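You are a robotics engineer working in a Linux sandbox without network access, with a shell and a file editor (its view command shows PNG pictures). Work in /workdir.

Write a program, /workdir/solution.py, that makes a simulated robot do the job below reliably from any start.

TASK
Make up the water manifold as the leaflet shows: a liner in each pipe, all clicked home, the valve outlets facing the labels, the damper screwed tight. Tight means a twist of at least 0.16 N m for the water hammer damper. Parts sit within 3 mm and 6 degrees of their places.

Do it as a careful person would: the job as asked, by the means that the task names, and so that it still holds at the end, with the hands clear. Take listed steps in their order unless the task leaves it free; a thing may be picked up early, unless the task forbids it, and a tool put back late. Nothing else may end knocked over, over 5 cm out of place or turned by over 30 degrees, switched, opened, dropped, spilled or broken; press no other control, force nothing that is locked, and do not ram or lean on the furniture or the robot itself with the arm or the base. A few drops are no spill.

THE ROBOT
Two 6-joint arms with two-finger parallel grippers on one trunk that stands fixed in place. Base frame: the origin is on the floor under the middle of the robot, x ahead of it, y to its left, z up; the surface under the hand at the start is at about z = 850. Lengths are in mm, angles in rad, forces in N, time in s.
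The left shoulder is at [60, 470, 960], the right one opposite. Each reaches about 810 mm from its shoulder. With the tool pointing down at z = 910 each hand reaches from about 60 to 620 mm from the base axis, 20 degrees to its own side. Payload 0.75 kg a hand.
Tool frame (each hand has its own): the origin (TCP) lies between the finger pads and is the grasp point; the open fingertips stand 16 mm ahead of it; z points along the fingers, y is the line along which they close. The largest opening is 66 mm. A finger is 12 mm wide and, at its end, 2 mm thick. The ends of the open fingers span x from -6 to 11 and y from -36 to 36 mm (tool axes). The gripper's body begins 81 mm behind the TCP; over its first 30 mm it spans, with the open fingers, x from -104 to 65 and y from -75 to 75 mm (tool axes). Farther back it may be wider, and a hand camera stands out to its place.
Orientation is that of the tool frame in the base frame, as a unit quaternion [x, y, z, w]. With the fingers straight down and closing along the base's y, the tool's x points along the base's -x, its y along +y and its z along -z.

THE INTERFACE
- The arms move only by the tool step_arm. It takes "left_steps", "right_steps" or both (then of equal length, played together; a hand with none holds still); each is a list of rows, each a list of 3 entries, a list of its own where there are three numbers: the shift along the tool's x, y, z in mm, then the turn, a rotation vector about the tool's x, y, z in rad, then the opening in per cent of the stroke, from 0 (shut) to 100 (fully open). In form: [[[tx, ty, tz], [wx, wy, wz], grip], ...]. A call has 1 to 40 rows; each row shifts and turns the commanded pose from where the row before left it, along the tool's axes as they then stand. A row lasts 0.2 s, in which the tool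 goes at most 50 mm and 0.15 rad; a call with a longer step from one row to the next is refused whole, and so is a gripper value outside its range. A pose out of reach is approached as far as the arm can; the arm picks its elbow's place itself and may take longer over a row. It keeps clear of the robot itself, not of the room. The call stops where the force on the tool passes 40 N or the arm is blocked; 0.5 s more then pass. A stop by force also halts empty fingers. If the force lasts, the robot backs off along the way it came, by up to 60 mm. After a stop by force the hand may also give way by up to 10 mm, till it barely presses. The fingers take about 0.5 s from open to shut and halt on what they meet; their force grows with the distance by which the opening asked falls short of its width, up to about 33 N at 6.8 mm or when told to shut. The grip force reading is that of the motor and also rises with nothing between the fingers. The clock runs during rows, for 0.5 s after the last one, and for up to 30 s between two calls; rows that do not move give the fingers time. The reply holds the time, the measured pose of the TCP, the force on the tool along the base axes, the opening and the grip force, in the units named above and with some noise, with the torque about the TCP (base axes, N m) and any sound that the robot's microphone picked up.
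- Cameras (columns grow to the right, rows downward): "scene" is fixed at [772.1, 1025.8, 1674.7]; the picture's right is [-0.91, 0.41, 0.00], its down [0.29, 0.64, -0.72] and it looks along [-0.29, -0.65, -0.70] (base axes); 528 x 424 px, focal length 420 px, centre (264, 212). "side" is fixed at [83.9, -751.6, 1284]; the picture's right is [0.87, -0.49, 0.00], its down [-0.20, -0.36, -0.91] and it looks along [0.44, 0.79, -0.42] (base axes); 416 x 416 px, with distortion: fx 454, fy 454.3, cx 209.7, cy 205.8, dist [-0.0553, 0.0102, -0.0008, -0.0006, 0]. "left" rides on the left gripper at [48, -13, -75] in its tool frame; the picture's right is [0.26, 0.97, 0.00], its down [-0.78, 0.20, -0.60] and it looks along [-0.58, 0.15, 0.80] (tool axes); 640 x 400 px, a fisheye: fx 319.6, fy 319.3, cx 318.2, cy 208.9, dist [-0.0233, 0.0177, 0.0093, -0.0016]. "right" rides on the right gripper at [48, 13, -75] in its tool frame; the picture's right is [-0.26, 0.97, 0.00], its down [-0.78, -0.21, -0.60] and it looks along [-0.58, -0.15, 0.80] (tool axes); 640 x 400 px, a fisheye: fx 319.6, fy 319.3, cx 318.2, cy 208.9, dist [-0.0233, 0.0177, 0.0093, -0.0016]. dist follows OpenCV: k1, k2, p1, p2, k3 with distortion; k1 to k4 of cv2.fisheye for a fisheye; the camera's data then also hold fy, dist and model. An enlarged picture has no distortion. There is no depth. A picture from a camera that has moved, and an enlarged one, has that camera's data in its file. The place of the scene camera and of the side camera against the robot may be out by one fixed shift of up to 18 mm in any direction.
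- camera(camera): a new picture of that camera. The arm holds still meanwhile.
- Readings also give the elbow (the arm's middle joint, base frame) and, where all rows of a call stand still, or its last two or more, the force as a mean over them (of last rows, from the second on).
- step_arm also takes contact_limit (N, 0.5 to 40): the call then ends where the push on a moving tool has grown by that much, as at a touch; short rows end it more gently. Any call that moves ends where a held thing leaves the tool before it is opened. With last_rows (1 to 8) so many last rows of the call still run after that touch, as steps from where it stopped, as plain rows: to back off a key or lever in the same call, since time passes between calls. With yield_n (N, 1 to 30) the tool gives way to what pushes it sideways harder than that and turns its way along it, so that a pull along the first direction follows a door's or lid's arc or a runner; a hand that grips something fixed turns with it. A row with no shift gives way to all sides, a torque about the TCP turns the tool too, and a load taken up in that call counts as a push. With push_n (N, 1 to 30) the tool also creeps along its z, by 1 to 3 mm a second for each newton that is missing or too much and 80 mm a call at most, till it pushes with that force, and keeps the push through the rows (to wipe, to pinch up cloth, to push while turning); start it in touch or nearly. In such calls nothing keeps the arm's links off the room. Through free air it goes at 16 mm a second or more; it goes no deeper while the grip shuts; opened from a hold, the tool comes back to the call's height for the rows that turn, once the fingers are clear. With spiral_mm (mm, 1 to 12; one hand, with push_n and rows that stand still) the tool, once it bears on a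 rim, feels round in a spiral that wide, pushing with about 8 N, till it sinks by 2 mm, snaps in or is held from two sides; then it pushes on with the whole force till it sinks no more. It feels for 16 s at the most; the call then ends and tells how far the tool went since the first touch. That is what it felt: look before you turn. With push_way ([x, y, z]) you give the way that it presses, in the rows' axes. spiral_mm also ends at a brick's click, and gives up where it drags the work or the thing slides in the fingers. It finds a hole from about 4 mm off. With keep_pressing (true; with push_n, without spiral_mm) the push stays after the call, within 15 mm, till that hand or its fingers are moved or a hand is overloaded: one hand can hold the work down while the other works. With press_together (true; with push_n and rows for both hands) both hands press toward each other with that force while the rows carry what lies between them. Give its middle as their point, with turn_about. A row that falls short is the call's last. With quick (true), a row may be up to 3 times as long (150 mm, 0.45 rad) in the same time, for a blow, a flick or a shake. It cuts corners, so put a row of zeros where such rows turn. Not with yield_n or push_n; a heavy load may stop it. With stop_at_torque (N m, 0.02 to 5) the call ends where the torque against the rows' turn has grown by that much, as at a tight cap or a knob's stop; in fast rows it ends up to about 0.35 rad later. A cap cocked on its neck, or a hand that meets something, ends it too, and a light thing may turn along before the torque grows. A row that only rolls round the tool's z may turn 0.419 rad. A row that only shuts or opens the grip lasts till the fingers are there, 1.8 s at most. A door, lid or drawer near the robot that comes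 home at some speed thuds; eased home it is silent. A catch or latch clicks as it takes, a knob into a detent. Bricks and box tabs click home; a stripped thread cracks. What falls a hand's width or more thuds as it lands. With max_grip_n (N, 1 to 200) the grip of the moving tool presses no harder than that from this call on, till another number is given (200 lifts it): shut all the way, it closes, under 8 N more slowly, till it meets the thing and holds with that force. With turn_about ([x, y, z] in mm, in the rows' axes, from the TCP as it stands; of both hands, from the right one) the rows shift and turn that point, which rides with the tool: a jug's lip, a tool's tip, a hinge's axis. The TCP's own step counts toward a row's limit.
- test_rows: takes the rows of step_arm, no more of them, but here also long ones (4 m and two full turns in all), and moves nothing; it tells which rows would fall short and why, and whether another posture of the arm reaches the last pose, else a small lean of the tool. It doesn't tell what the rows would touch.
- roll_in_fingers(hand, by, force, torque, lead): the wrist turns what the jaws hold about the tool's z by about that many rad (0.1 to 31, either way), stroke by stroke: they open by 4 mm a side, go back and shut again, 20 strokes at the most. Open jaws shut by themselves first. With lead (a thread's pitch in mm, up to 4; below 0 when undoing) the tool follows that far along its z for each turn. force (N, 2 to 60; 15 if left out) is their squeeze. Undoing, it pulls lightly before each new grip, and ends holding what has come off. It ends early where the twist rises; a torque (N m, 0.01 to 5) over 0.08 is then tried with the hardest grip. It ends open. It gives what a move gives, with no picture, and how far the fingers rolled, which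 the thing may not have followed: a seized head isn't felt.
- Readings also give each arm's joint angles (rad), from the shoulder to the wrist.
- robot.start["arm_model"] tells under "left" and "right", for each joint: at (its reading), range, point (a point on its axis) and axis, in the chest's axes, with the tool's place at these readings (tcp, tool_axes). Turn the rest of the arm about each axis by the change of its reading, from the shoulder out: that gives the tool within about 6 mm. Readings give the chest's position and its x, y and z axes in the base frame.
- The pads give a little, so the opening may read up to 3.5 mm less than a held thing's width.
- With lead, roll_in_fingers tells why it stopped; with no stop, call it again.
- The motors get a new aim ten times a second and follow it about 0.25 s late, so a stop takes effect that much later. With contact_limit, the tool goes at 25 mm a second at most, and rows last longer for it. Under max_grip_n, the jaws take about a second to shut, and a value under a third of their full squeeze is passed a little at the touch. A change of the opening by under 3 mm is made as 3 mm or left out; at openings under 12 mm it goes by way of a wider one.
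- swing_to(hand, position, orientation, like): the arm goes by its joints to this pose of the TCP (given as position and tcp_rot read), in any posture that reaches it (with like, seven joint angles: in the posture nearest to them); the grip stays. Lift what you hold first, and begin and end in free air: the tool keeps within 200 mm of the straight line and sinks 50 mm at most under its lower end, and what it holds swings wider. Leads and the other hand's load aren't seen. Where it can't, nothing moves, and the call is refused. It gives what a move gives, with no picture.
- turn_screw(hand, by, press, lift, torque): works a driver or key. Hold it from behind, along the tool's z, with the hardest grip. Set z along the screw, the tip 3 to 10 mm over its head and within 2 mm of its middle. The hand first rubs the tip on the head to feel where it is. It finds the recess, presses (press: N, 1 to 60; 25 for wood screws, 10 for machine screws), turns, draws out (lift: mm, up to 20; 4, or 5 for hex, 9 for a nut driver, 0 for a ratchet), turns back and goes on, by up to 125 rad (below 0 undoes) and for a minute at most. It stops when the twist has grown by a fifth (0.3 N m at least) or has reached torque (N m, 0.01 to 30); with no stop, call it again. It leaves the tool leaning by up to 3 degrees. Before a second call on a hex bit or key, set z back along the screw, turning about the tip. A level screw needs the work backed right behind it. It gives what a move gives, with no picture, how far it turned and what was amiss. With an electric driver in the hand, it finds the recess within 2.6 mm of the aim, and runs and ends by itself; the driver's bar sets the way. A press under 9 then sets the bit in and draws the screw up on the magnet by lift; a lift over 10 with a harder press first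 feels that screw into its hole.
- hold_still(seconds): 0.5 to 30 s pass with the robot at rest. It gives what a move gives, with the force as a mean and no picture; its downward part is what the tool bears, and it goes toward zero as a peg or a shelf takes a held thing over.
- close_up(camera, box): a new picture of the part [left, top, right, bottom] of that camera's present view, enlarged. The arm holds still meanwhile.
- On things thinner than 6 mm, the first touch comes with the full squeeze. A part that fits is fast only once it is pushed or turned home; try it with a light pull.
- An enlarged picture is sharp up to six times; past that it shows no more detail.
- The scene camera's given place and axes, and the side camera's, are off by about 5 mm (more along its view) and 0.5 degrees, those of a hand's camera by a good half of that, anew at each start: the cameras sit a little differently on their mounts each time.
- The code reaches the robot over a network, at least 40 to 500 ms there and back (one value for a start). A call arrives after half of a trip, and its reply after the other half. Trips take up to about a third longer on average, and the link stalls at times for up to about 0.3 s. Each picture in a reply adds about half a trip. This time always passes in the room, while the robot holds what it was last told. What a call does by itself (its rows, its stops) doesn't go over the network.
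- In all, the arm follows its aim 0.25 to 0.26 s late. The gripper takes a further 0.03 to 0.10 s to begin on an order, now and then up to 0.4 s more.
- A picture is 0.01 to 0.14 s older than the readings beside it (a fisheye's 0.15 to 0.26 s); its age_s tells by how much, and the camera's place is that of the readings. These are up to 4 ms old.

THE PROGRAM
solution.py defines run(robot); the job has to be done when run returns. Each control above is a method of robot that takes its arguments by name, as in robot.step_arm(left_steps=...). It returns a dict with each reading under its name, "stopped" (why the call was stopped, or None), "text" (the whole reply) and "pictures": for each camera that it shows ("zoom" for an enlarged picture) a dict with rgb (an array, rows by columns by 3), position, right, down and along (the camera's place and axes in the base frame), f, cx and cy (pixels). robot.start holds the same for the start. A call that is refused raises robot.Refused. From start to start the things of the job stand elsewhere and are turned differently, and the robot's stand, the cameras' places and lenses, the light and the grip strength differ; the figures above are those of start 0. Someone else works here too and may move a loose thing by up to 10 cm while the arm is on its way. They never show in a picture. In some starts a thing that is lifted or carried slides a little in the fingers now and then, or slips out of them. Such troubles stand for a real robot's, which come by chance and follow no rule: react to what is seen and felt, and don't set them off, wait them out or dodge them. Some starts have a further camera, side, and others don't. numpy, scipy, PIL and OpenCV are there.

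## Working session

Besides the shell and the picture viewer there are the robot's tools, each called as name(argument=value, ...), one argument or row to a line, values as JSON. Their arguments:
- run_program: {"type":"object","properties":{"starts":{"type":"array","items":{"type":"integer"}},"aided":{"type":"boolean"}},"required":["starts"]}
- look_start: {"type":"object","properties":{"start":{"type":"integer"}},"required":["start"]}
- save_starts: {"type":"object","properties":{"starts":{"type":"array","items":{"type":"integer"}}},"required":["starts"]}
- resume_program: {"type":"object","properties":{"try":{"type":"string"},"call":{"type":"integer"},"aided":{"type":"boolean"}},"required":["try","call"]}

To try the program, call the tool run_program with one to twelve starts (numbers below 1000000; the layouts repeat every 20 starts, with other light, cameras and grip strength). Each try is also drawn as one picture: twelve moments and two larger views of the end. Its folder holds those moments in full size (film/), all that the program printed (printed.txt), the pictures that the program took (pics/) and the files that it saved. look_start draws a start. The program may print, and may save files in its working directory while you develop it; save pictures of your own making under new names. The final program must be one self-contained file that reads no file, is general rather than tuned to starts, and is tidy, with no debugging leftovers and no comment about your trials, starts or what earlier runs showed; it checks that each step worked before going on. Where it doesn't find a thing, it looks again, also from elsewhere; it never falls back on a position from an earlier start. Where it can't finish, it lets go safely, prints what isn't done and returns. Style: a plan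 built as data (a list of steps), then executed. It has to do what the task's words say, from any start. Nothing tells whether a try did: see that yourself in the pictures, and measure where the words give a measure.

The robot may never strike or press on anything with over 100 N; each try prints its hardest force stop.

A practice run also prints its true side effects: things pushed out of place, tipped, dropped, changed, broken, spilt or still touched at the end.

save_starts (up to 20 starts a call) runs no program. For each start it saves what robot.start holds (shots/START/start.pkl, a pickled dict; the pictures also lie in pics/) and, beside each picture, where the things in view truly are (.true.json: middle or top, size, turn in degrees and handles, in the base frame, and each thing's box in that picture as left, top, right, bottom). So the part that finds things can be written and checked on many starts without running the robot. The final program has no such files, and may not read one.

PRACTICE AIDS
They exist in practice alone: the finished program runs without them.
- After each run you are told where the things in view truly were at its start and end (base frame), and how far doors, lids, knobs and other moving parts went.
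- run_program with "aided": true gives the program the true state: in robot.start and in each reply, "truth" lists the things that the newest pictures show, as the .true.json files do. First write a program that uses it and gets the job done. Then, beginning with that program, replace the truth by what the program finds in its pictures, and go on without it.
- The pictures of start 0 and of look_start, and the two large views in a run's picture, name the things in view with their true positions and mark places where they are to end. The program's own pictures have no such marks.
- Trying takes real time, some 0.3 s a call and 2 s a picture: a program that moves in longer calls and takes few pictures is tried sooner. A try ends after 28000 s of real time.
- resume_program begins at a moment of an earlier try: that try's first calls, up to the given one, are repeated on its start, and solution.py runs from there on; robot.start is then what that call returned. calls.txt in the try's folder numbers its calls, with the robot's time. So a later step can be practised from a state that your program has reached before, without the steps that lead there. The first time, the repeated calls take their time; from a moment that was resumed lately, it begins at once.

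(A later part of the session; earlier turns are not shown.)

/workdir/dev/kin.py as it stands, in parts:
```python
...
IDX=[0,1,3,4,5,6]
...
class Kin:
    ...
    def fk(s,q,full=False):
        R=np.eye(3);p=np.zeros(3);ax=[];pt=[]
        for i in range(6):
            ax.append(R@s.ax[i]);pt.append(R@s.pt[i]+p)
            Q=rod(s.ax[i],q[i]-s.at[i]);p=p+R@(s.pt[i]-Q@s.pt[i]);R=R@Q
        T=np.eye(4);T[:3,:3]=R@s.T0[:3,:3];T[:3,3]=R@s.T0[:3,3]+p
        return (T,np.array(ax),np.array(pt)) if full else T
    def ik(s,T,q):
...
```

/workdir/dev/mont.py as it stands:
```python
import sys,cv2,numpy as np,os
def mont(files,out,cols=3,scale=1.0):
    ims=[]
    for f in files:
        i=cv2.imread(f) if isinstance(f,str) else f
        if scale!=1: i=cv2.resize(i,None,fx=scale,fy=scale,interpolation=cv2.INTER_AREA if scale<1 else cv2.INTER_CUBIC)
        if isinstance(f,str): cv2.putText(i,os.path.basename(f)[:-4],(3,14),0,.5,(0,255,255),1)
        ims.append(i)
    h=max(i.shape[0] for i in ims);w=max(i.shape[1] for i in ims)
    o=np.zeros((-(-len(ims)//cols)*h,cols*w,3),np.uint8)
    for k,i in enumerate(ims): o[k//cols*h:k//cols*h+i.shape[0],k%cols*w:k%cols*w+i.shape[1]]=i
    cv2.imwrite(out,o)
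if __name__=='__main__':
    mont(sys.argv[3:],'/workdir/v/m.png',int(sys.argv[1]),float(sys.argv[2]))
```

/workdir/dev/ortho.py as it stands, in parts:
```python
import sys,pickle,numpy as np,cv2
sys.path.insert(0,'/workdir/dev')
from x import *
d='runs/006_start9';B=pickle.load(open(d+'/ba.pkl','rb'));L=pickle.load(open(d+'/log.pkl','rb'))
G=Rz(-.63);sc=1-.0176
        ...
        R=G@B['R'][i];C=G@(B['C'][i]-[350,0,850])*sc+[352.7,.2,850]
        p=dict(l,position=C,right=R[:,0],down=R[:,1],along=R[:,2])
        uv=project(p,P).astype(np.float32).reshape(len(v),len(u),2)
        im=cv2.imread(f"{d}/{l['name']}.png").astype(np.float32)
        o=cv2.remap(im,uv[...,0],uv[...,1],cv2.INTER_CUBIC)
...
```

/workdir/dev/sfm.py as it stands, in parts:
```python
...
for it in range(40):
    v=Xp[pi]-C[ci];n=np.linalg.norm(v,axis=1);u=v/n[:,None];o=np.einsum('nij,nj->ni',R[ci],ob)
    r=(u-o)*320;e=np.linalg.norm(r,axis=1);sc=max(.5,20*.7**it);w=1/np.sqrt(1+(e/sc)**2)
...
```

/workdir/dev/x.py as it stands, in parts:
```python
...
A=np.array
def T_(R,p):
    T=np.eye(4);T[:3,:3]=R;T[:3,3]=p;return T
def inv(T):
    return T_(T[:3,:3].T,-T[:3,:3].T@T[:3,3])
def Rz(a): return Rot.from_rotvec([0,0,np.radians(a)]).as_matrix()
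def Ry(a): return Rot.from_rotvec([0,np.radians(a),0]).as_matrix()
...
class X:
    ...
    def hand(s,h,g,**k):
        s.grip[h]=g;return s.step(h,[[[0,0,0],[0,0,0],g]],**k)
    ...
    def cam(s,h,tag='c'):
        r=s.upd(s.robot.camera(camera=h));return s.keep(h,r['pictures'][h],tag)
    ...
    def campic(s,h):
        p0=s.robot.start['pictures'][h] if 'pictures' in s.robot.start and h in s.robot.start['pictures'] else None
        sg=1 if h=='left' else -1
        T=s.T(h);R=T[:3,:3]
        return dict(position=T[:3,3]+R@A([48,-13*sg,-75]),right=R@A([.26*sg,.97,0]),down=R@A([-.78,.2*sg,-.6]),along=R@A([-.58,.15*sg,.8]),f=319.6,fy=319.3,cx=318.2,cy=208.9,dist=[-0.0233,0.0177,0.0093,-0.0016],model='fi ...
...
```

View /workdir/v/m.png

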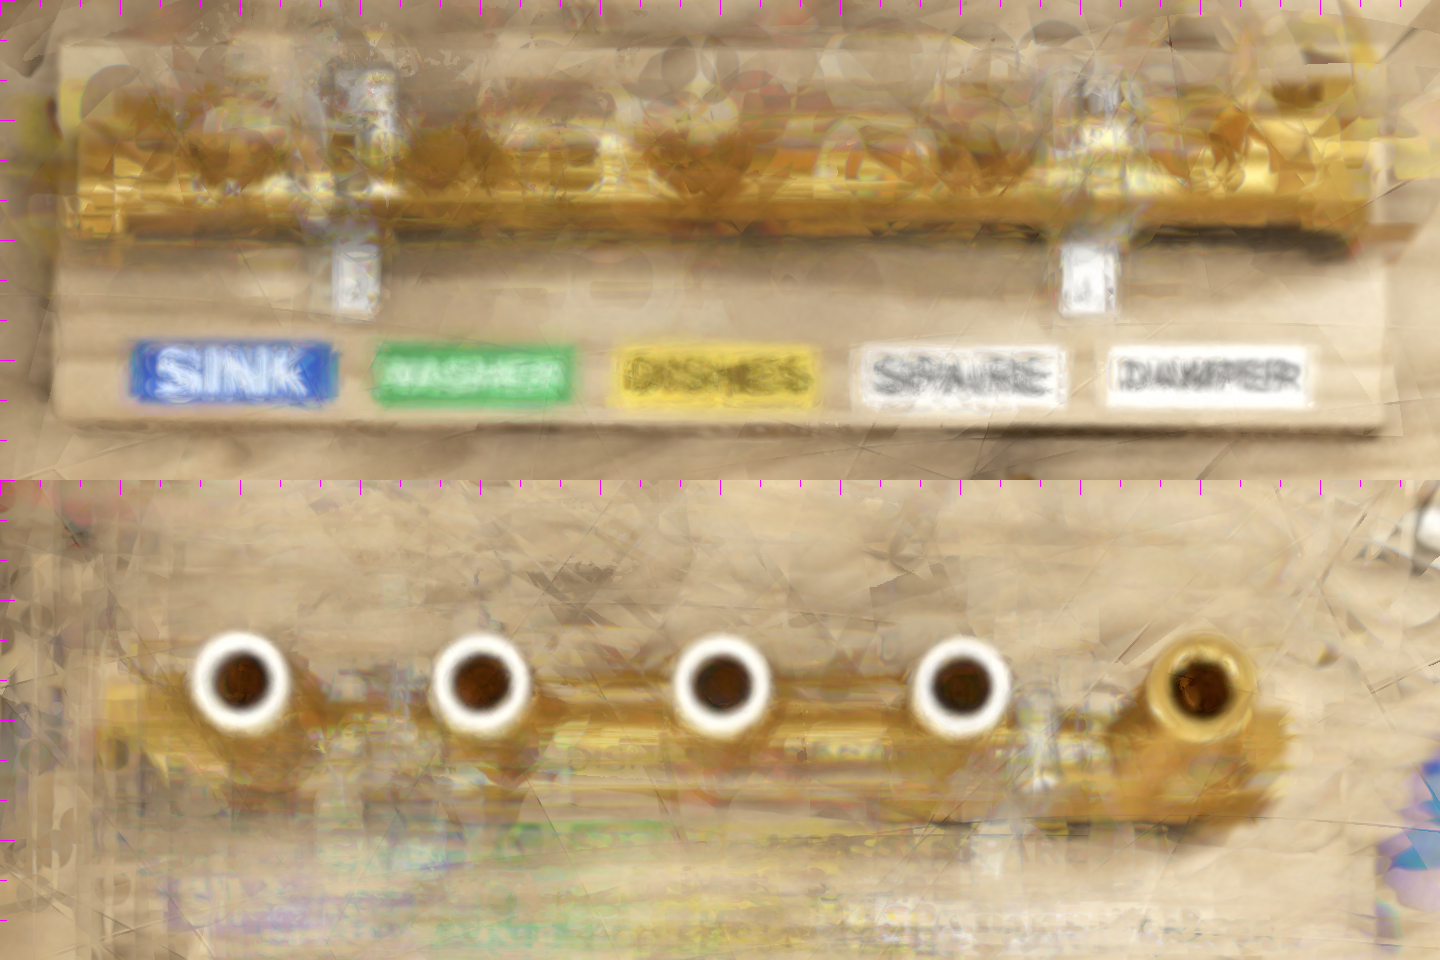

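```bash
mkdir -p /workdir/src && cd /workdir; cat > src/a_geometry.py <<'EOF'
import math
from dataclasses import dataclass, field

import cv2
import numpy as np
from scipy.optimize import least_squares
from scipy.spatial.transform import Rotation

# ---------------------------------------------------------------- geometry

X, Y, Z = np.eye(3)
DEG = math.pi / 180
DOWN = np.diag([-1.0, 1.0, -1.0])       # tool axes with the fingers straight down


class Trouble(Exception):
    """A step did not work; the caller may look again and retry."""


def vec(*values):
    return np.array(values, float)


def unit(v):
    return v / np.maximum(np.linalg.norm(v, axis=-1, keepdims=True), 1e-12)


def norm(v):
    return float(np.linalg.norm(v))


def turn(rotvec):
    return cv2.Rodrigues(np.asarray(rotvec, float))[0]


def rotvec(rotation):
    return Rotation.from_matrix(rotation).as_rotvec()


def turn_onto(a, b):
    """The smallest rotation that takes direction a to direction b."""
    axis = np.cross(a, b)
    return turn(unit(axis) * math.atan2(norm(axis), a @ b))


def angle(a, b):
    return math.atan2(norm(np.cross(a, b)), a @ b)


def heading(v):
    return math.atan2(v[1], v[0])


def wrap(a):
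    return (a + math.pi) % (2 * math.pi) - math.pi


def frame(rotation=None, origin=(0, 0, 0)):
    pose = np.eye(4)
    if rotation is not None:
        pose[:3, :3] = rotation
    pose[:3, 3] = origin
    return pose


def inverse(pose):
    return frame(pose[:3, :3].T, -pose[:3, :3].T @ pose[:3, 3])


def carry(pose, points):
    return np.asarray(points, float) @ pose[:3, :3].T + pose[:3, 3]


def shifted(pose, shift):
    return frame(pose[:3, :3], pose[:3, 3] + shift)


def from_twist(twist):
    return frame(turn(twist[:3]), twist[3:])


def to_twist(pose):
    return np.r_[rotvec(pose[:3, :3]), pose[:3, 3]]


def blend(a, b, share):
    """The pose that lies the given share of the way from a to b."""
    return a @ from_twist(to_twist(inverse(a) @ b) * share)


class Chain:
    """One arm's six joints, as the robot describes them."""

    JOINTS = [0, 1, 3, 4, 5, 6]

    def __init__(self, start, side):
        model = start["arm_model"][side]
        chest = frame(np.array(start["chest axes"]).T, start["chest position"])
        self.home = np.array(model["at"])[self.JOINTS]
        self.low, self.high = np.array(model["range"])[self.JOINTS].T
        self.points = carry(chest, np.array(model["point"])[self.JOINTS])
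        self.axes = unit(np.array(model["axis"])[self.JOINTS] @ chest[:3, :3].T)
        axes = Rotation.from_matrix(chest[:3, :3] @ np.array(model["tool_axes"]).T).as_matrix()
        self.tool = frame(axes, carry(chest, model["tcp"]))

    def links(self, joints):
        """The tool's pose, and each joint's axis and a point on it."""
        rotation, shift = np.eye(3), np.zeros(3)
        axes, points = np.empty((6, 3)), np.empty((6, 3))
        for i in range(6):
            axes[i], points[i] = rotation @ self.axes[i], rotation @ self.points[i] + shift
            rotation = rotation @ turn(self.axes[i] * (joints[i] - self.home[i]))
            shift = points[i] - rotation @ self.points[i]
        return frame(rotation, shift) @ self.tool, axes, points

    def pose(self, joints):
        return self.links(joints)[0]

    def solve(self, goal, joints):
        """Joint angles near the given ones that reach the goal, or None."""
        joints = np.array(joints, float)
        for _ in range(40):
            pose, axes, points = self.links(joints)
            error = np.r_[(goal[:3, 3] - pose[:3, 3]) / 200, rotvec(goal[:3, :3] @ pose[:3, :3].T)]
            if norm(error) < 1e-4:
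                return joints
            jacobian = np.r_[np.cross(axes, pose[:3, 3] - points).T / 200, axes.T]
            step = np.linalg.solve(jacobian.T @ jacobian + 1e-4 * np.eye(6), jacobian.T @ error)
            joints = np.clip(joints + step / max(1, np.abs(step).max() / 0.4), self.low, self.high)
        return None
EOF
cat > src/b_view.py <<'EOF'


# ---------------------------------------------------------------- pictures

class View:
    """A picture with its lens and the camera's pose (x right, y down, z along)."""

    def __init__(self, picture, pose=None):
        self.rgb = picture["rgb"]
        self.focal = vec(picture["f"], picture.get("fy", picture["f"]))
        self.middle = vec(picture["cx"], picture["cy"])
        self.fisheye = picture["dist"] if picture.get("model") == "fisheye" else None
        axes = np.c_[picture["right"], picture["down"], picture["along"]]
        self.told = frame(Rotation.from_matrix(axes).as_matrix(), picture["position"])
        self.pose = self.told if pose is None else pose
        self.size = vec(self.rgb.shape[1], self.rgb.shape[0])
        logs = np.log(cv2.GaussianBlur(self.rgb.astype(np.float32), (0, 0), 0.8) + 25)
        red, green, blue = np.moveaxis(logs, 2, 0)
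        self.tones = np.dstack([logs.mean(2), 2.5 * (red - green), 2.5 * ((red + green) / 2 - blue)])

    @property
    def eye(self):
        return self.pose[:3, 3]

    def bend(self, theta):
        k, square = self.fisheye, theta ** 2
        return 1 + square * (k[0] + square * (k[1] + square * (k[2] + square * k[3])))

    def project(self, points):
        local = (np.asarray(points, float) - self.eye) @ self.pose[:3, :3]
        if self.fisheye is None:
            scale = 1 / np.maximum(local[..., 2], 1e-3)
        else:
            radius = np.maximum(np.hypot(local[..., 0], local[..., 1]), 1e-9)
            theta = np.minimum(np.arctan2(radius, local[..., 2]), 1.5)
            scale = theta * self.bend(theta) / radius
        return local[..., :2] * scale[..., None] * self.focal + self.middle - PIXEL_CENTRE

    def rays(self, pixels):
        flat = (np.asarray(pixels, float) + PIXEL_CENTRE - self.middle) / self.focal
        if self.fisheye is not None:
            bent = np.maximum(np.linalg.norm(flat, axis=-1), 1e-9)
            theta = bent
            for _ in range(6):
                theta = bent / self.bend(theta)
            flat = flat * (np.tan(theta) / bent)[..., None]
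        return unit(np.concatenate([flat, np.ones_like(flat[..., :1])], -1)) @ self.pose[:3, :3].T

    def on_level(self, pixels, height):
        rays = self.rays(pixels)
        return self.eye + rays * ((height - self.eye[2]) / np.minimum(rays[..., 2], -1e-3))[..., None]

    def shows(self, pixels, margin=2):
        return np.all((pixels >= margin) & (pixels <= self.size - 1 - margin), axis=-1)

    def scale_at(self, point):
        """Pixels to the millimetre at that point."""
        across = unit(np.cross(point - self.eye, self.pose[:3, 0]))
        return norm(self.project(point + across) - self.project(point))

    @staticmethod
    def read(image, pixels):
        pixels = np.asarray(pixels, np.float32)
        grid = pixels[None] if pixels.ndim == 2 else pixels
        values = cv2.remap(image, grid, None, cv2.INTER_LINEAR, borderMode=cv2.BORDER_REPLICATE)
        return values[0] if pixels.ndim == 2 else values

    def edge_profiles(self, pixels, normals, reach):
        """Offsets along each normal, with how strong an edge lies there and which way it faces."""
        offsets = np.arange(-math.ceil(reach) - 2, math.ceil(reach) + 3, 1.0)
        line = pixels[:, None] + normals[:, None] * offsets[:, None]
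        along = normals[:, None, ::-1] * (1.5, -1.5)
        tones = sum(self.read(self.tones, line + k * along) for k in (-1, 0, 1)) / 3
        slope = (tones[:, 2:] - tones[:, :-2]) / 2
        return offsets[1:-1], np.linalg.norm(slope, axis=2), slope[..., 0]

    def edges_near(self, pixels, normals, reach, polarity):
        """For each sample, the few strongest edges along its normal: offsets and weights."""
        offsets, strength, rise = self.edge_profiles(pixels, normals, reach)
        before, here, after = strength[:, :-2], strength[:, 1:-1], strength[:, 2:]
        peak = (here > before) & (here >= after) & (rise[:, 1:-1] * polarity[:, None] >= 0)
        place = offsets[1:-1] + np.clip((after - before) / (2 * (2 * here - before - after) + 1e-9), -0.5, 0.5)
        weight = peak * here ** 2 / (here ** 2 + EDGE_HALF ** 2) * (1 + np.minimum(here, 0.2) / 0.2) / 2
        best = np.argsort(-weight, axis=1)[:, :6]
        return np.take_along_axis(place, best, 1), np.take_along_axis(weight, best, 1)


PIXEL_CENTRE = 0.5
EDGE_HALF = 0.035       # tone step a pixel at which an edge counts by half


@dataclass
class Fit:
    pose: np.ndarray
    support: float          # share of the expected edges that were found
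    information: np.ndarray  # inverse covariance of a twist in the shape's frame, from the pictures
    count: int


def edge_terms(view, shape, pose, reach, hidden):
    """The shape's visible edges in one view: what is found near them and how they move with the pose."""
    points, tangents, polarity = shape.edges(carry(inverse(pose), view.eye))
    world = carry(pose, points)
    pixels = view.project(world)
    keep = view.shows(pixels, 4)
    if hidden is not None and keep.any():
        keep &= ~hidden(view, world)
    if keep.sum() < 6:
        return None
    points, tangents, polarity, world, pixels = (a[keep] for a in (points, tangents, polarity, world, pixels))
    slopes = np.stack([view.project(world + 0.1 * axis) - pixels for axis in pose[:3, :3].T], 2) / 0.1
    normals = unit(np.einsum("nij,nj->ni", slopes, tangents))[:, ::-1] * (-1, 1)
    gradient = np.einsum("ni,nij->nj", normals, slopes)
    place, weight = view.edges_near(pixels, normals, reach, polarity)
    return np.c_[np.cross(points, gradient), gradient], place, weight


def fit_edges(views, shape, pose, prior, reach, hidden=None):
    """Move the shape from the given pose till its edges lie on the pictures' edges.

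    prior is the inverse covariance of a twist in the shape's frame; reach (mm) is how far off it may be.
    """
    scale = max(view.scale_at(carry(pose, shape.middle)) for view in views)
    start, width = pose, max(reach * scale / 2, 1.0)
    result = Fit(pose, 0.0, np.zeros((6, 6)), 0)
    widths = list(np.geomspace(width, 1.0, max(2, math.ceil(math.log2(width)) + 1))) + [0.8]
    for width in widths:
        terms = [t for t in (edge_terms(v, shape, pose, 2.5 * width + 1, hidden) for v in views) if t]
        if not terms:
            return Fit(pose, 0.0, np.zeros((6, 6)), 0)
        jacobian, place, weight = (np.concatenate(part) for part in zip(*terms))
        gone, step = to_twist(inverse(start) @ pose), np.zeros(6)
        for _ in range(5):
            miss = place - (jacobian @ step)[:, None]
            pull = weight * np.exp(-0.5 * (miss / width) ** 2)
            total = pull.sum(1)
            trust = total / (total + 0.15) * np.minimum(total, 1) / (2 * width) ** 2
            goal = (pull * place).sum(1) / (total + 1e-9)
            information = jacobian.T @ (jacobian * trust[:, None])
            step = np.linalg.solve(information + prior, jacobian.T @ (trust * goal) - prior @ gone)
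        pose = pose @ from_twist(step)
        miss = place - (jacobian @ step)[:, None]
        found = (np.minimum(2 * weight, 1) * np.exp(-0.5 * (miss / 1.3) ** 2)).max(1)
        result = Fit(pose, float(found.mean()), information, len(found))
    return result


def spread(turns, shifts, axes=None):
    """Inverse covariance of a twist from its spreads (degrees, mm) about and along the given axes."""
    weights = 1 / np.r_[np.broadcast_to(turns, 3) * DEG, np.broadcast_to(shifts, 3)] ** 2
    basis = np.kron(np.eye(2), np.eye(3) if axes is None else axes)
    return basis @ np.diag(weights) @ basis.T
EOF
cat > dev/lib.py <<'EOF'
"""loads the sources as one module"""
import glob as _g
for _f in sorted(_g.glob('/workdir/src/*.py')):
    exec(compile(open(_f).read(),_f,'exec'),globals())
EOF
cat > dev/geo1.py <<'EOF'
import sys,pickle;sys.path.insert(0,'/workdir/dev')
from lib import *
import lib
np.set_printoptions(linewidth=200,suppress=True,precision=2)
class Man:
    middle=vec(-20,0,40)
    def __init__(s,g): s.g=g
    def edges(s,eye):
        lx,lw,lh,lz,rz,ri,ro,dz,di,do=s.g
        P=[];T=[];S=[]
        for y in (120,60,0,-60,-120):
            t=np.linspace(-.46,.46,14)
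            for sg in(-1,1):
                P.append(np.c_[np.full(14,lx+sg*lh/2),y+t*lw,np.full(14,lz)]);T.append(np.tile(Y,(14,1)))
                P.append(np.c_[lx+t[1::3]*lh*.9,np.full(5,y+sg*lw/2),np.full(5,lz)]);T.append(np.tile(X,(5,1)))
            a=np.arange(24)*math.pi/12;c=np.c_[np.cos(a),np.sin(a),0*a]
            for r,z in (((ri,rz),(ro,rz)) if y>-100 else ((di,dz),(do,dz))):
                P.append(c*r+[0,y,z]);T.append(np.cross(Z,c))
        P=np.vstack(P);return P,np.vstack(T),np.zeros(len(P))
if __name__=='__main__':
    d='runs/006_start9';B=pickle.load(open(d+'/ba.pkl','rb'));L=pickle.load(open(d+'/log.pkl','rb'))
    G=turn(Z*-.63*DEG);sc=1-.0176
    V=[]
    for i,l in enumerate(L[:36]):
        l['rgb']=cv2.imread(f"{d}/{l['name']}.png")[:,:,::-1]
        V.append(View(l,frame(G@B['R'][i],G@(B['C'][i]-[350,0,850])*sc+[352.7,.2,850])))
    for lz in (14,16,18,20,22):
      for lx in (-43,-44,-45):
        f=fit_edges(V[:16],Man([lx,50,15,lz,75,8,12,75,8,13]),frame(None,[344,130,850]),spread([1,1,1],[3,3,3]),3)
        print(lz,lx,to_twist(f.pose)*[57,57,57,1,1,1],round(f.support,3))
EOF
python3 dev/geo1.py
```

```text
14 -43 [ -0.04   0.2   -0.34 343.6  130.37 853.98] 0.577
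14 -44 [  0.02  -0.61  -0.33 344.8  130.41 854.62] 0.57
14 -45 [  0.55  -1.29  -0.33 346.07 130.7  853.87] 0.551
16 -43 [ -0.01   0.48  -0.32 343.49 130.32 852.06] 0.601
16 -44 [ -0.03  -0.43  -0.32 344.75 130.34 852.62] 0.591
16 -45 [  0.01  -1.28  -0.32 345.99 130.37 853.18] 0.581
18 -43 [  0.     0.32  -0.31 343.51 130.26 850.7 ] 0.61
18 -44 [  0.06  -0.59  -0.32 344.78 130.28 851.07] 0.608
18 -45 [  0.02  -1.52  -0.32 346.06 130.3  851.58] 0.605
20 -43 [ -0.32  -0.15  -0.37 343.65 130.2  848.65] 0.611
20 -44 [ -0.21  -0.95  -0.34 344.91 130.23 849.54] 0.613
20 -45 [ -0.01  -1.72  -0.33 346.16 130.25 850.25] 0.613
22 -43 [ -0.26   0.49  -0.37 343.38 130.26 846.57] 0.611
22 -44 [ -0.33  -0.6   -0.37 344.8  130.22 847.16] 0.613
22 -45 [ -0.4   -1.64  -0.37 346.17 130.16 847.96] 0.615
```

```bash
cd /workdir; cat > dev/geo2.py <<'EOF'
"""joint fit of shape numbers and per-view poses"""
import sys,pickle;sys.path.insert(0,'/workdir/dev')
from lib import *
np.set_printoptions(linewidth=200,suppress=True,precision=2)
def shape_fit(make,g,gs,groups,widths=(4,3,2,1.5,1,1,1),hidden=None):
    """groups: list of [views,pose,prior]; make(g)->shape with a fixed number of samples"""
    g=np.array(g,float);g0=g.copy();n=len(g);starts=[gr[1].copy() for gr in groups]
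    for w in widths:
        H=np.diag(1/np.array(gs,float)**2);b=-H@(g-g0);back=[];sup=[]
        for gr,s0 in zip(groups,starts):
            views,pose,prior=gr
            f=fit_edges(views,make(g),pose,prior,w/max(v.scale_at(pose[:3,3]) for v in views)*2,hidden);gr[1]=pose=f.pose;sup.append(f.support)
            Js=[];rs=[];ws=[]
            for v in views:
                eye=carry(inverse(pose),v.eye);sh=make(g)
                if hasattr(sh,'all_edges'): P,T,S,vis=sh.all_edges(eye);ed=lambda gg:make(gg).all_edges(eye,True)[0]
                else: P,T,S=sh.edges(eye);vis=np.ones(len(P),bool);ed=lambda gg:make(gg).edges(eye)[0]
                W=carry(pose,P);px=v.project(W);k=v.shows(px,4)&vis
                if hidden is not None: k&=~hidden(v,W)
                if k.sum()<6: continue
                dP=np.stack([(ed(g+np.eye(n)[i]*.01)-P)[k]/.01 for i in range(n)],2)
                P,T,S,W,px=P[k],T[k],S[k],W[k],px[k]
                sl=np.stack([v.project(W+.1*a)-px for a in pose[:3,:3].T],2)/.1
                nr=unit(np.einsum('nij,nj->ni',sl,T))[:,::-1]*(-1,1);gd=np.einsum('ni,nij->nj',nr,sl)
                pl,wt=v.edges_near(px,nr,2.5*w+1,S);pull=wt*np.exp(-.5*(pl/w)**2);t=pull.sum(1)
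                Js.append(np.c_[np.cross(P,gd),gd,np.einsum('ni,nik->nk',gd,dP)]);rs.append((pull*pl).sum(1)/(t+1e-9));ws.append(t/(t+.15)*np.minimum(t,1)/4)
            if not Js: continue
            J=np.vstack(Js);r=np.concatenate(rs);ww=np.concatenate(ws);A=J.T@(J*ww[:,None]);c=J.T@(ww*r);A[:6,:6]+=prior
            Ai=np.linalg.inv(A[:6,:6]);H=H+A[6:,6:]-A[6:,:6]@Ai@A[:6,6:];b=b+c[6:]-A[6:,:6]@Ai@c[:6]
        g=g+np.linalg.solve(H,b)
    print('g',g,'sd',np.sqrt(np.diag(np.linalg.inv(H))),'support',np.array(sup))
    return g
def overlay(v,shape,pose,hidden=None,im=None):
    im=np.ascontiguousarray(v.rgb[:,:,::-1]).copy() if im is None else im
    P=carry(pose,shape.edges(carry(inverse(pose),v.eye))[0])
    if hidden is not None: P=P[~hidden(v,P)]
    for u in v.project(P):
        if abs(u).max()<2000: cv2.circle(im,(int(round(u[0]*16)),int(round(u[1]*16))),14,(255,0,255),-1,cv2.LINE_AA,4)
    return im
EOF
cat > dev/geo3.py <<'EOF'
from geo2 import *
from geo1 import Man
from mont import mont
d='runs/005_start0';L=pickle.load(open(d+'/log.pkl','rb'));st=pickle.load(open('shots/0/start.pkl','rb'))
K=Chain(st,'left');off=vec(0.59,0.34,-0.74,-2.37,2.08,-1.37)*DEG
g=[-43.5,50,15,18,75,8,12,75,8,13]
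M=frame(turn(Z*-5*DEG),[328,144,850]);groups=[]
for l in L:
    if 'port' not in l['name']: continue
    l['rgb']=cv2.imread(f"{d}/{l['name']}.png")[:,:,::-1];v=View(l);q=np.array(l['read']['left_joint angles'])[Chain.JOINTS]
    v.pose=K.pose(q+off)@inverse(K.pose(q))@v.told
    if l['name'].endswith('_c'): M=fit_edges([v],Man(g),M,spread(2,8),8).pose;print(to_twist(M)*[57,57,57,1,1,1])
    groups.append([[v],M,spread(3,10)])
d='runs/006_start9';B=pickle.load(open(d+'/ba.pkl','rb'));L=pickle.load(open(d+'/log.pkl','rb'))
G=turn(Z*-.63*DEG);sc=1-.0176
for i,l in enumerate(L[:36]):
    l['rgb']=cv2.imread(f"{d}/{l['name']}.png")[:,:,::-1]
    groups.append([[View(l,frame(G@B['R'][i],G@(B['C'][i]-[350,0,850])*sc+[352.7,.2,850]))],frame(None,[344,130,850.5]),spread(1,3)])
g=shape_fit(Man,g,[3,3,3,3,.01,2,2,2,2,2],groups,(3,2,2,2,1.5,1,1,1,1,1))
mont([overlay(gr[0][0],Man(g),gr[1]) for gr in groups[1:10:6]],'v/m.png',2,1.2)
EOF
python3 dev/geo3.py
```

```text
[  0.77  -0.16  -3.55 323.22 148.79 849.62]
[  0.99   0.34  -3.56 322.62 151.03 847.5 ]
[  0.89   0.2   -3.51 323.71 150.31 847.34]
[  0.52  -0.02  -3.54 324.51 149.91 848.49]
[  0.19   0.56  -3.77 325.71 148.65 847.59]
g [-44.23  49.94  15.02  19.9   75.     6.41  12.47  75.3    7.04  13.39] sd [0.16 0.09 0.05 0.23 0.01 0.04 0.03 0.2  0.09 0.07] support [0.88 0.7  0.85 0.68 0.8  0.7  0.79 0.71 0.77 0.79 0.56 0.64 0.   0.77 0.98 0.87 0.84 0.62 0.79 0.66 0.93 0.84 0.9  0.59 0.93 0.65 0.7  0.93 0.87 0.83 0.85 0.89 0.87 0.49 0.85 0.76 0.6  0.89 0.82
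 0.   0.76 0.71 0.87 0.72 0.8  0.71]
```

View /workdir/v/m.png

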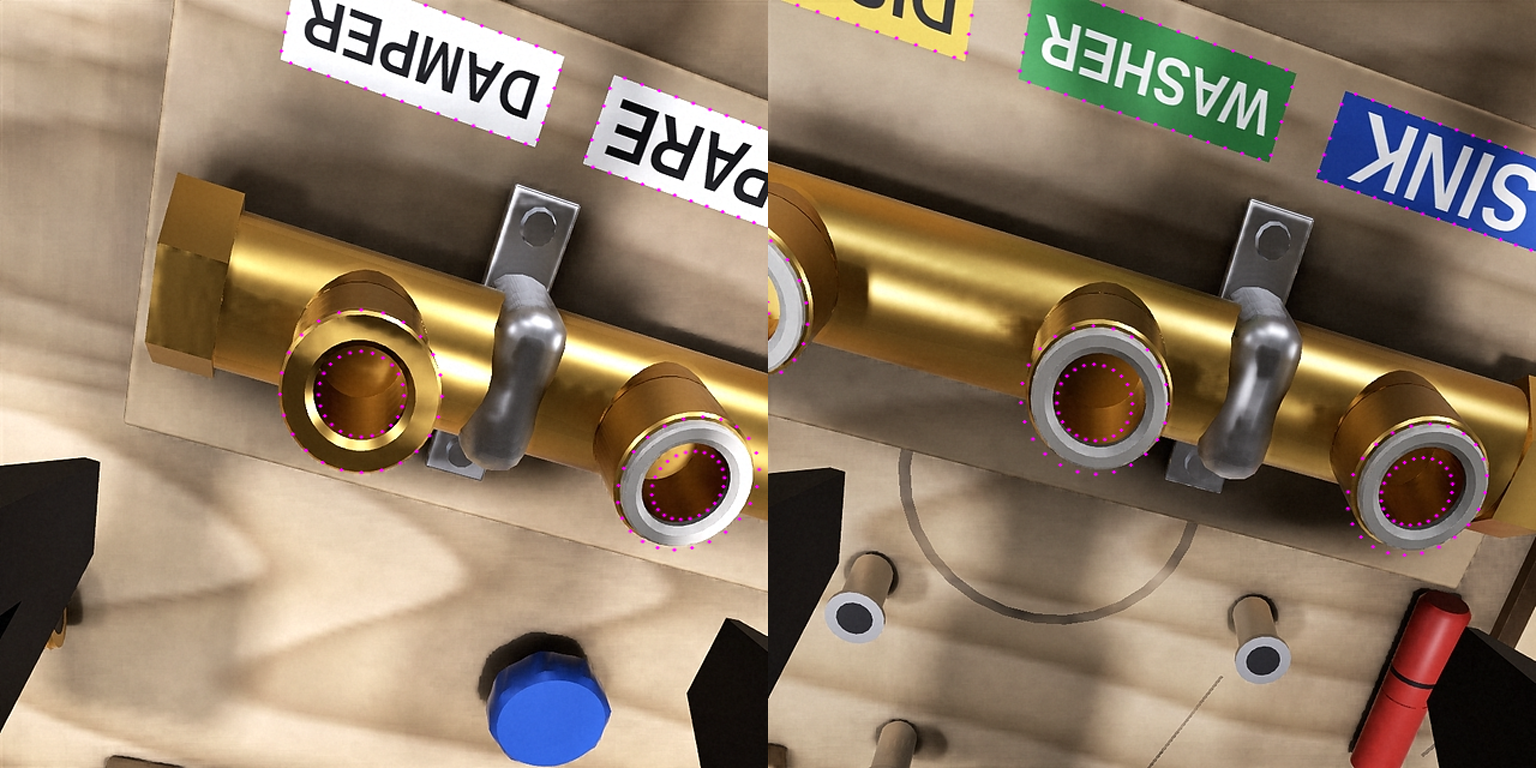

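```bash
cd /workdir; cat > solution.py <<'EOF'
import sys; sys.path.insert(0,'/workdir/dev')
from x import *
from kin import *
def run(robot):
    x=X(robot)
    pickle.dump({k:v for k,v in robot.start.items() if k!='pictures'},open('start.pkl','wb'))
    KK={h:Kin(robot.start,h) for h in('left','right')}
    OFF={'left':np.radians([0.59,0.34,-0.74,-2.37,2.08,-1.37]),'right':np.radians([1.59,0.22,-0.07,-3.39,0.23,2.37])}
    def corr(h,q): return KK[h].fk(q+OFF[h])@inv(KK[h].fk(q))
    def q_(h): return A(x.r[h+'_joint angles'])[IDX]
    def go(h,T):
        q=KK[h].ik(T,q_(h)+OFF[h])
        if q is None: print('no ik');return False
        x.go(h,KK[h].fk(q-OFF[h]));x.step(h,[[[0,0,0],[0,0,0],x.grip[h]]]);return True
    def zoom(h,P,half,tag):
        P=(inv(corr(h,q_(h)))@np.r_[P,1])[:3]
        u,v=project(x.campic(h),P)[0]
        half=min(half,u,v,640-u,400-v)
        return x.zoom(h,[u-half,v-half,u+half,v+half],tag)
    def look(h,P,dist,yaw,pitch,half,tag,tilt=.25):
        R=Rz(yaw)@Ry(-pitch)@DOWN;sg=1 if h=='left' else -1
        d=R@A([-tilt,.05*sg,1]);d/=np.linalg.norm(d)
        if go(h,T_(R,A(P)-d*dist-R@A([48,-13*sg,-75]))): zoom(h,P,half,tag)
    M=T_(Rz(-3.6),[324,149.5,849])
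    m=lambda *p:(M@np.r_[p,1])[:3]
    go('right',T_(DOWN,[300,-350,1100]))
    for yaw,pitch in((0,0),(0,25),(-50,20),(50,20),(0,-20)):
        for yy in(-90,60):
            look('left',m(-18,yy,50),230,yaw,pitch,75,'man')
    for yaw,pitch in((0,-14),(0,35)):
        look('left',m(0,0,75),140,yaw,pitch,30,'port');look('left',m(0,-120,75),140,yaw,pitch,30,'dport')
    go('left',T_(DOWN,[380,160,1020]))
    for yaw,pitch in((0,-14),(-60,30),(0,0)):
        look('left',[464+2,165+4,863],160,yaw,pitch,30,'liner')
    look('left',[420,313,857],190,0,-14,40,'stub');look('left',[420,313,857],190,-40,10,40,'stub')
    go('left',T_(DOWN,[330,200,1100]))
    for yaw,pitch in((60,30),(40,20),(90,40),(0,-10)):
        look('left',[354,403,910],300,yaw,pitch,80,'rack')
    go('left',T_(DOWN,[300,300,1120]))
    go('right',T_(DOWN,[330,-300,1000]))
    for yaw,pitch in((0,-14),(0,30),(70,30),(-70,30)):
        look('right',[376,-290,862],150,yaw,pitch,60,'valve')
    for yaw,pitch in((0,-14),(10,35)):
        look('right',[387,-374,862],140,yaw,pitch,40,'stop')
    for yaw,pitch in((0,-14),(0,45),(60,45)):
        look('right',[320,-373,862],140,yaw,pitch,40,'wheel')
    for yaw,pitch in((0,-14),(0,30),(70,20)):
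        look('right',[380,-165,865],170,yaw,pitch,75,'damper')
    for yaw,pitch in((0,-14),(0,30)):
        look('right',[285,-288,865],170,yaw,pitch,60,'ring')
    # the left hand seen by the right camera
    for g,yaw in((100,0),(100,90),(100,45),(0,0),(0,90),(40,-45)):
        x.grip['left']=g
        go('left',T_(Rz(yaw)@DOWN,[330,60,1020]));x.hand('left',g)
        look('right',[330,60,1075],330,90,65,90,f'hand{g}_{yaw}',.35);x.cam('left',f'own{g}')
EOF
```

```text
(no output)
```

run_program(
  starts=[0],
  aided=true,
)

```text
start 0: the program ran to its end; ended at 184 s after 163 calls; force stops 0; side effects: none; picture: runs/007_start0/film.png
truly, at the start (base frame, mm): brass manifold middle [319.0, 145.0, 887.0], turned -95.0 degrees; pipe liner middle [410.0, 156.0, 863.0], turned 29.0 degrees; pipe liner middle [405.0, 259.0, 863.0], turned -145.0 degrees; pipe liner middle [503.0, 159.0, 863.0], turned -51.0 degrees; pipe liner middle [464.0, 165.0, 863.0], turned 20.0 degrees; short pipe middle [352.0, 403.0, 898.0], turned -90.0 degrees; appliance valve middle [409.0, -61.0, 862.0], turned 99.0 degrees; blue handwheel middle [414.0, 95.0, 861.0], turned 179.0 degrees; long pipe middle [396.0, 403.0, 920.0], turned -90.0 degrees; appliance valve middle [282.0, -184.0, 862.0], turned 71.0 degrees; green handwheel middle [320.0, -373.0, 861.0], turned -109.0 degrees; short pipe middle [308.0, 403.0, 898.0], turned -90.0 degrees; appliance valve middle [376.0, -290.0, 862.0], turned 98.0 degrees; yellow handwheel middle [304.0, -86.0, 861.0], turned 0.0 degrees; pipe stub middle [418.0, 309.0, 857.0], turned 179.0 degrees; stop end middle [387.0, -374.0, 862.0], turned 106.0 degrees
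truly, at the end (base frame, mm): brass manifold middle [319.0, 145.0, 887.0], turned -95.0 degrees; pipe liner middle [410.0, 156.0, 863.0], turned 29.0 degrees; pipe liner middle [405.0, 259.0, 863.0], turned -145.0 degrees; pipe liner middle [585.0, 197.0, 856.0], turned -66.0 degrees; pipe liner middle [464.0, 165.0, 863.0], turned 20.0 degrees; short pipe middle [352.0, 403.0, 898.0], turned -90.0 degrees; appliance valve middle [409.0, -61.0, 862.0], turned 99.0 degrees; blue handwheel middle [414.0, 95.0, 861.0], turned 179.0 degrees; long pipe middle [396.0, 403.0, 920.0], turned -90.0 degrees; appliance valve middle [282.0, -184.0, 862.0], turned 71.0 degrees; green handwheel middle [320.0, -373.0, 861.0], turned -109.0 degrees; short pipe middle [308.0, 403.0, 898.0], turned -90.0 degrees; appliance valve middle [376.0, -290.0, 862.0], turned 98.0 degrees; yellow handwheel middle [304.0, -86.0, 861.0], turned 0.0 degrees; pipe stub middle [418.0, 309.0, 857.0], turned 179.0 degrees; stop end middle [387.0, -374.0, 862.0], turned 106.0 degrees
```

```bash
cd /workdir; d=$(ls -d runs/*_start0 | tail -1); echo $d; cat $d/printed.txt | head; python3 dev/mont.py 6 0.45 $(ls $d/0*.png | grep -v -e _man -e own -e hand)
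```

```text
runs/007_start0
```

View /workdir/v/m.png

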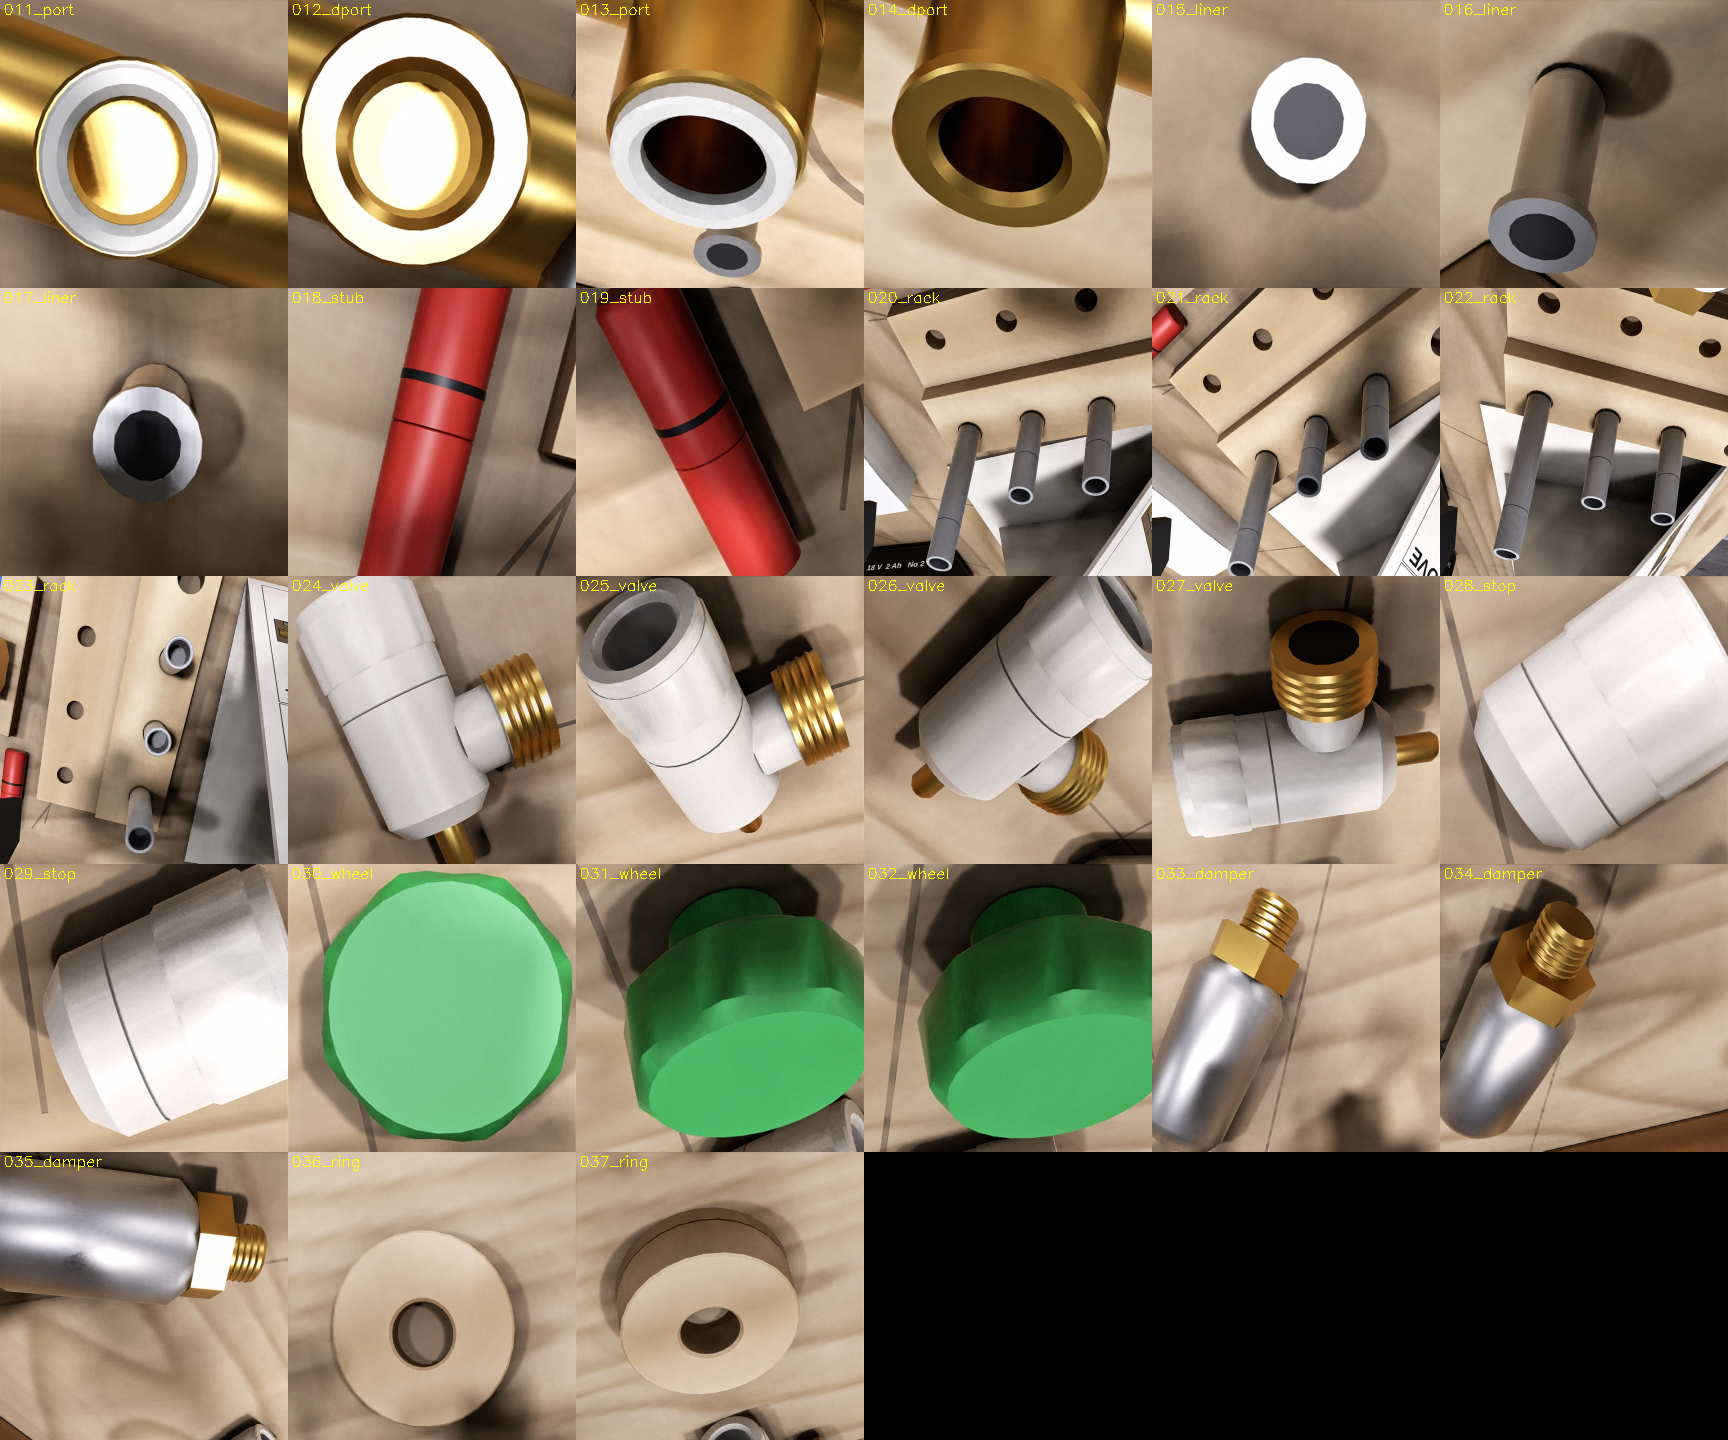

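```bash
cd /workdir; d=runs/007_start0; python3 dev/mont.py 4 0.65 $(ls $d/0*hand*.png) $d/039* $d/045*
```

```text
(no output)
```

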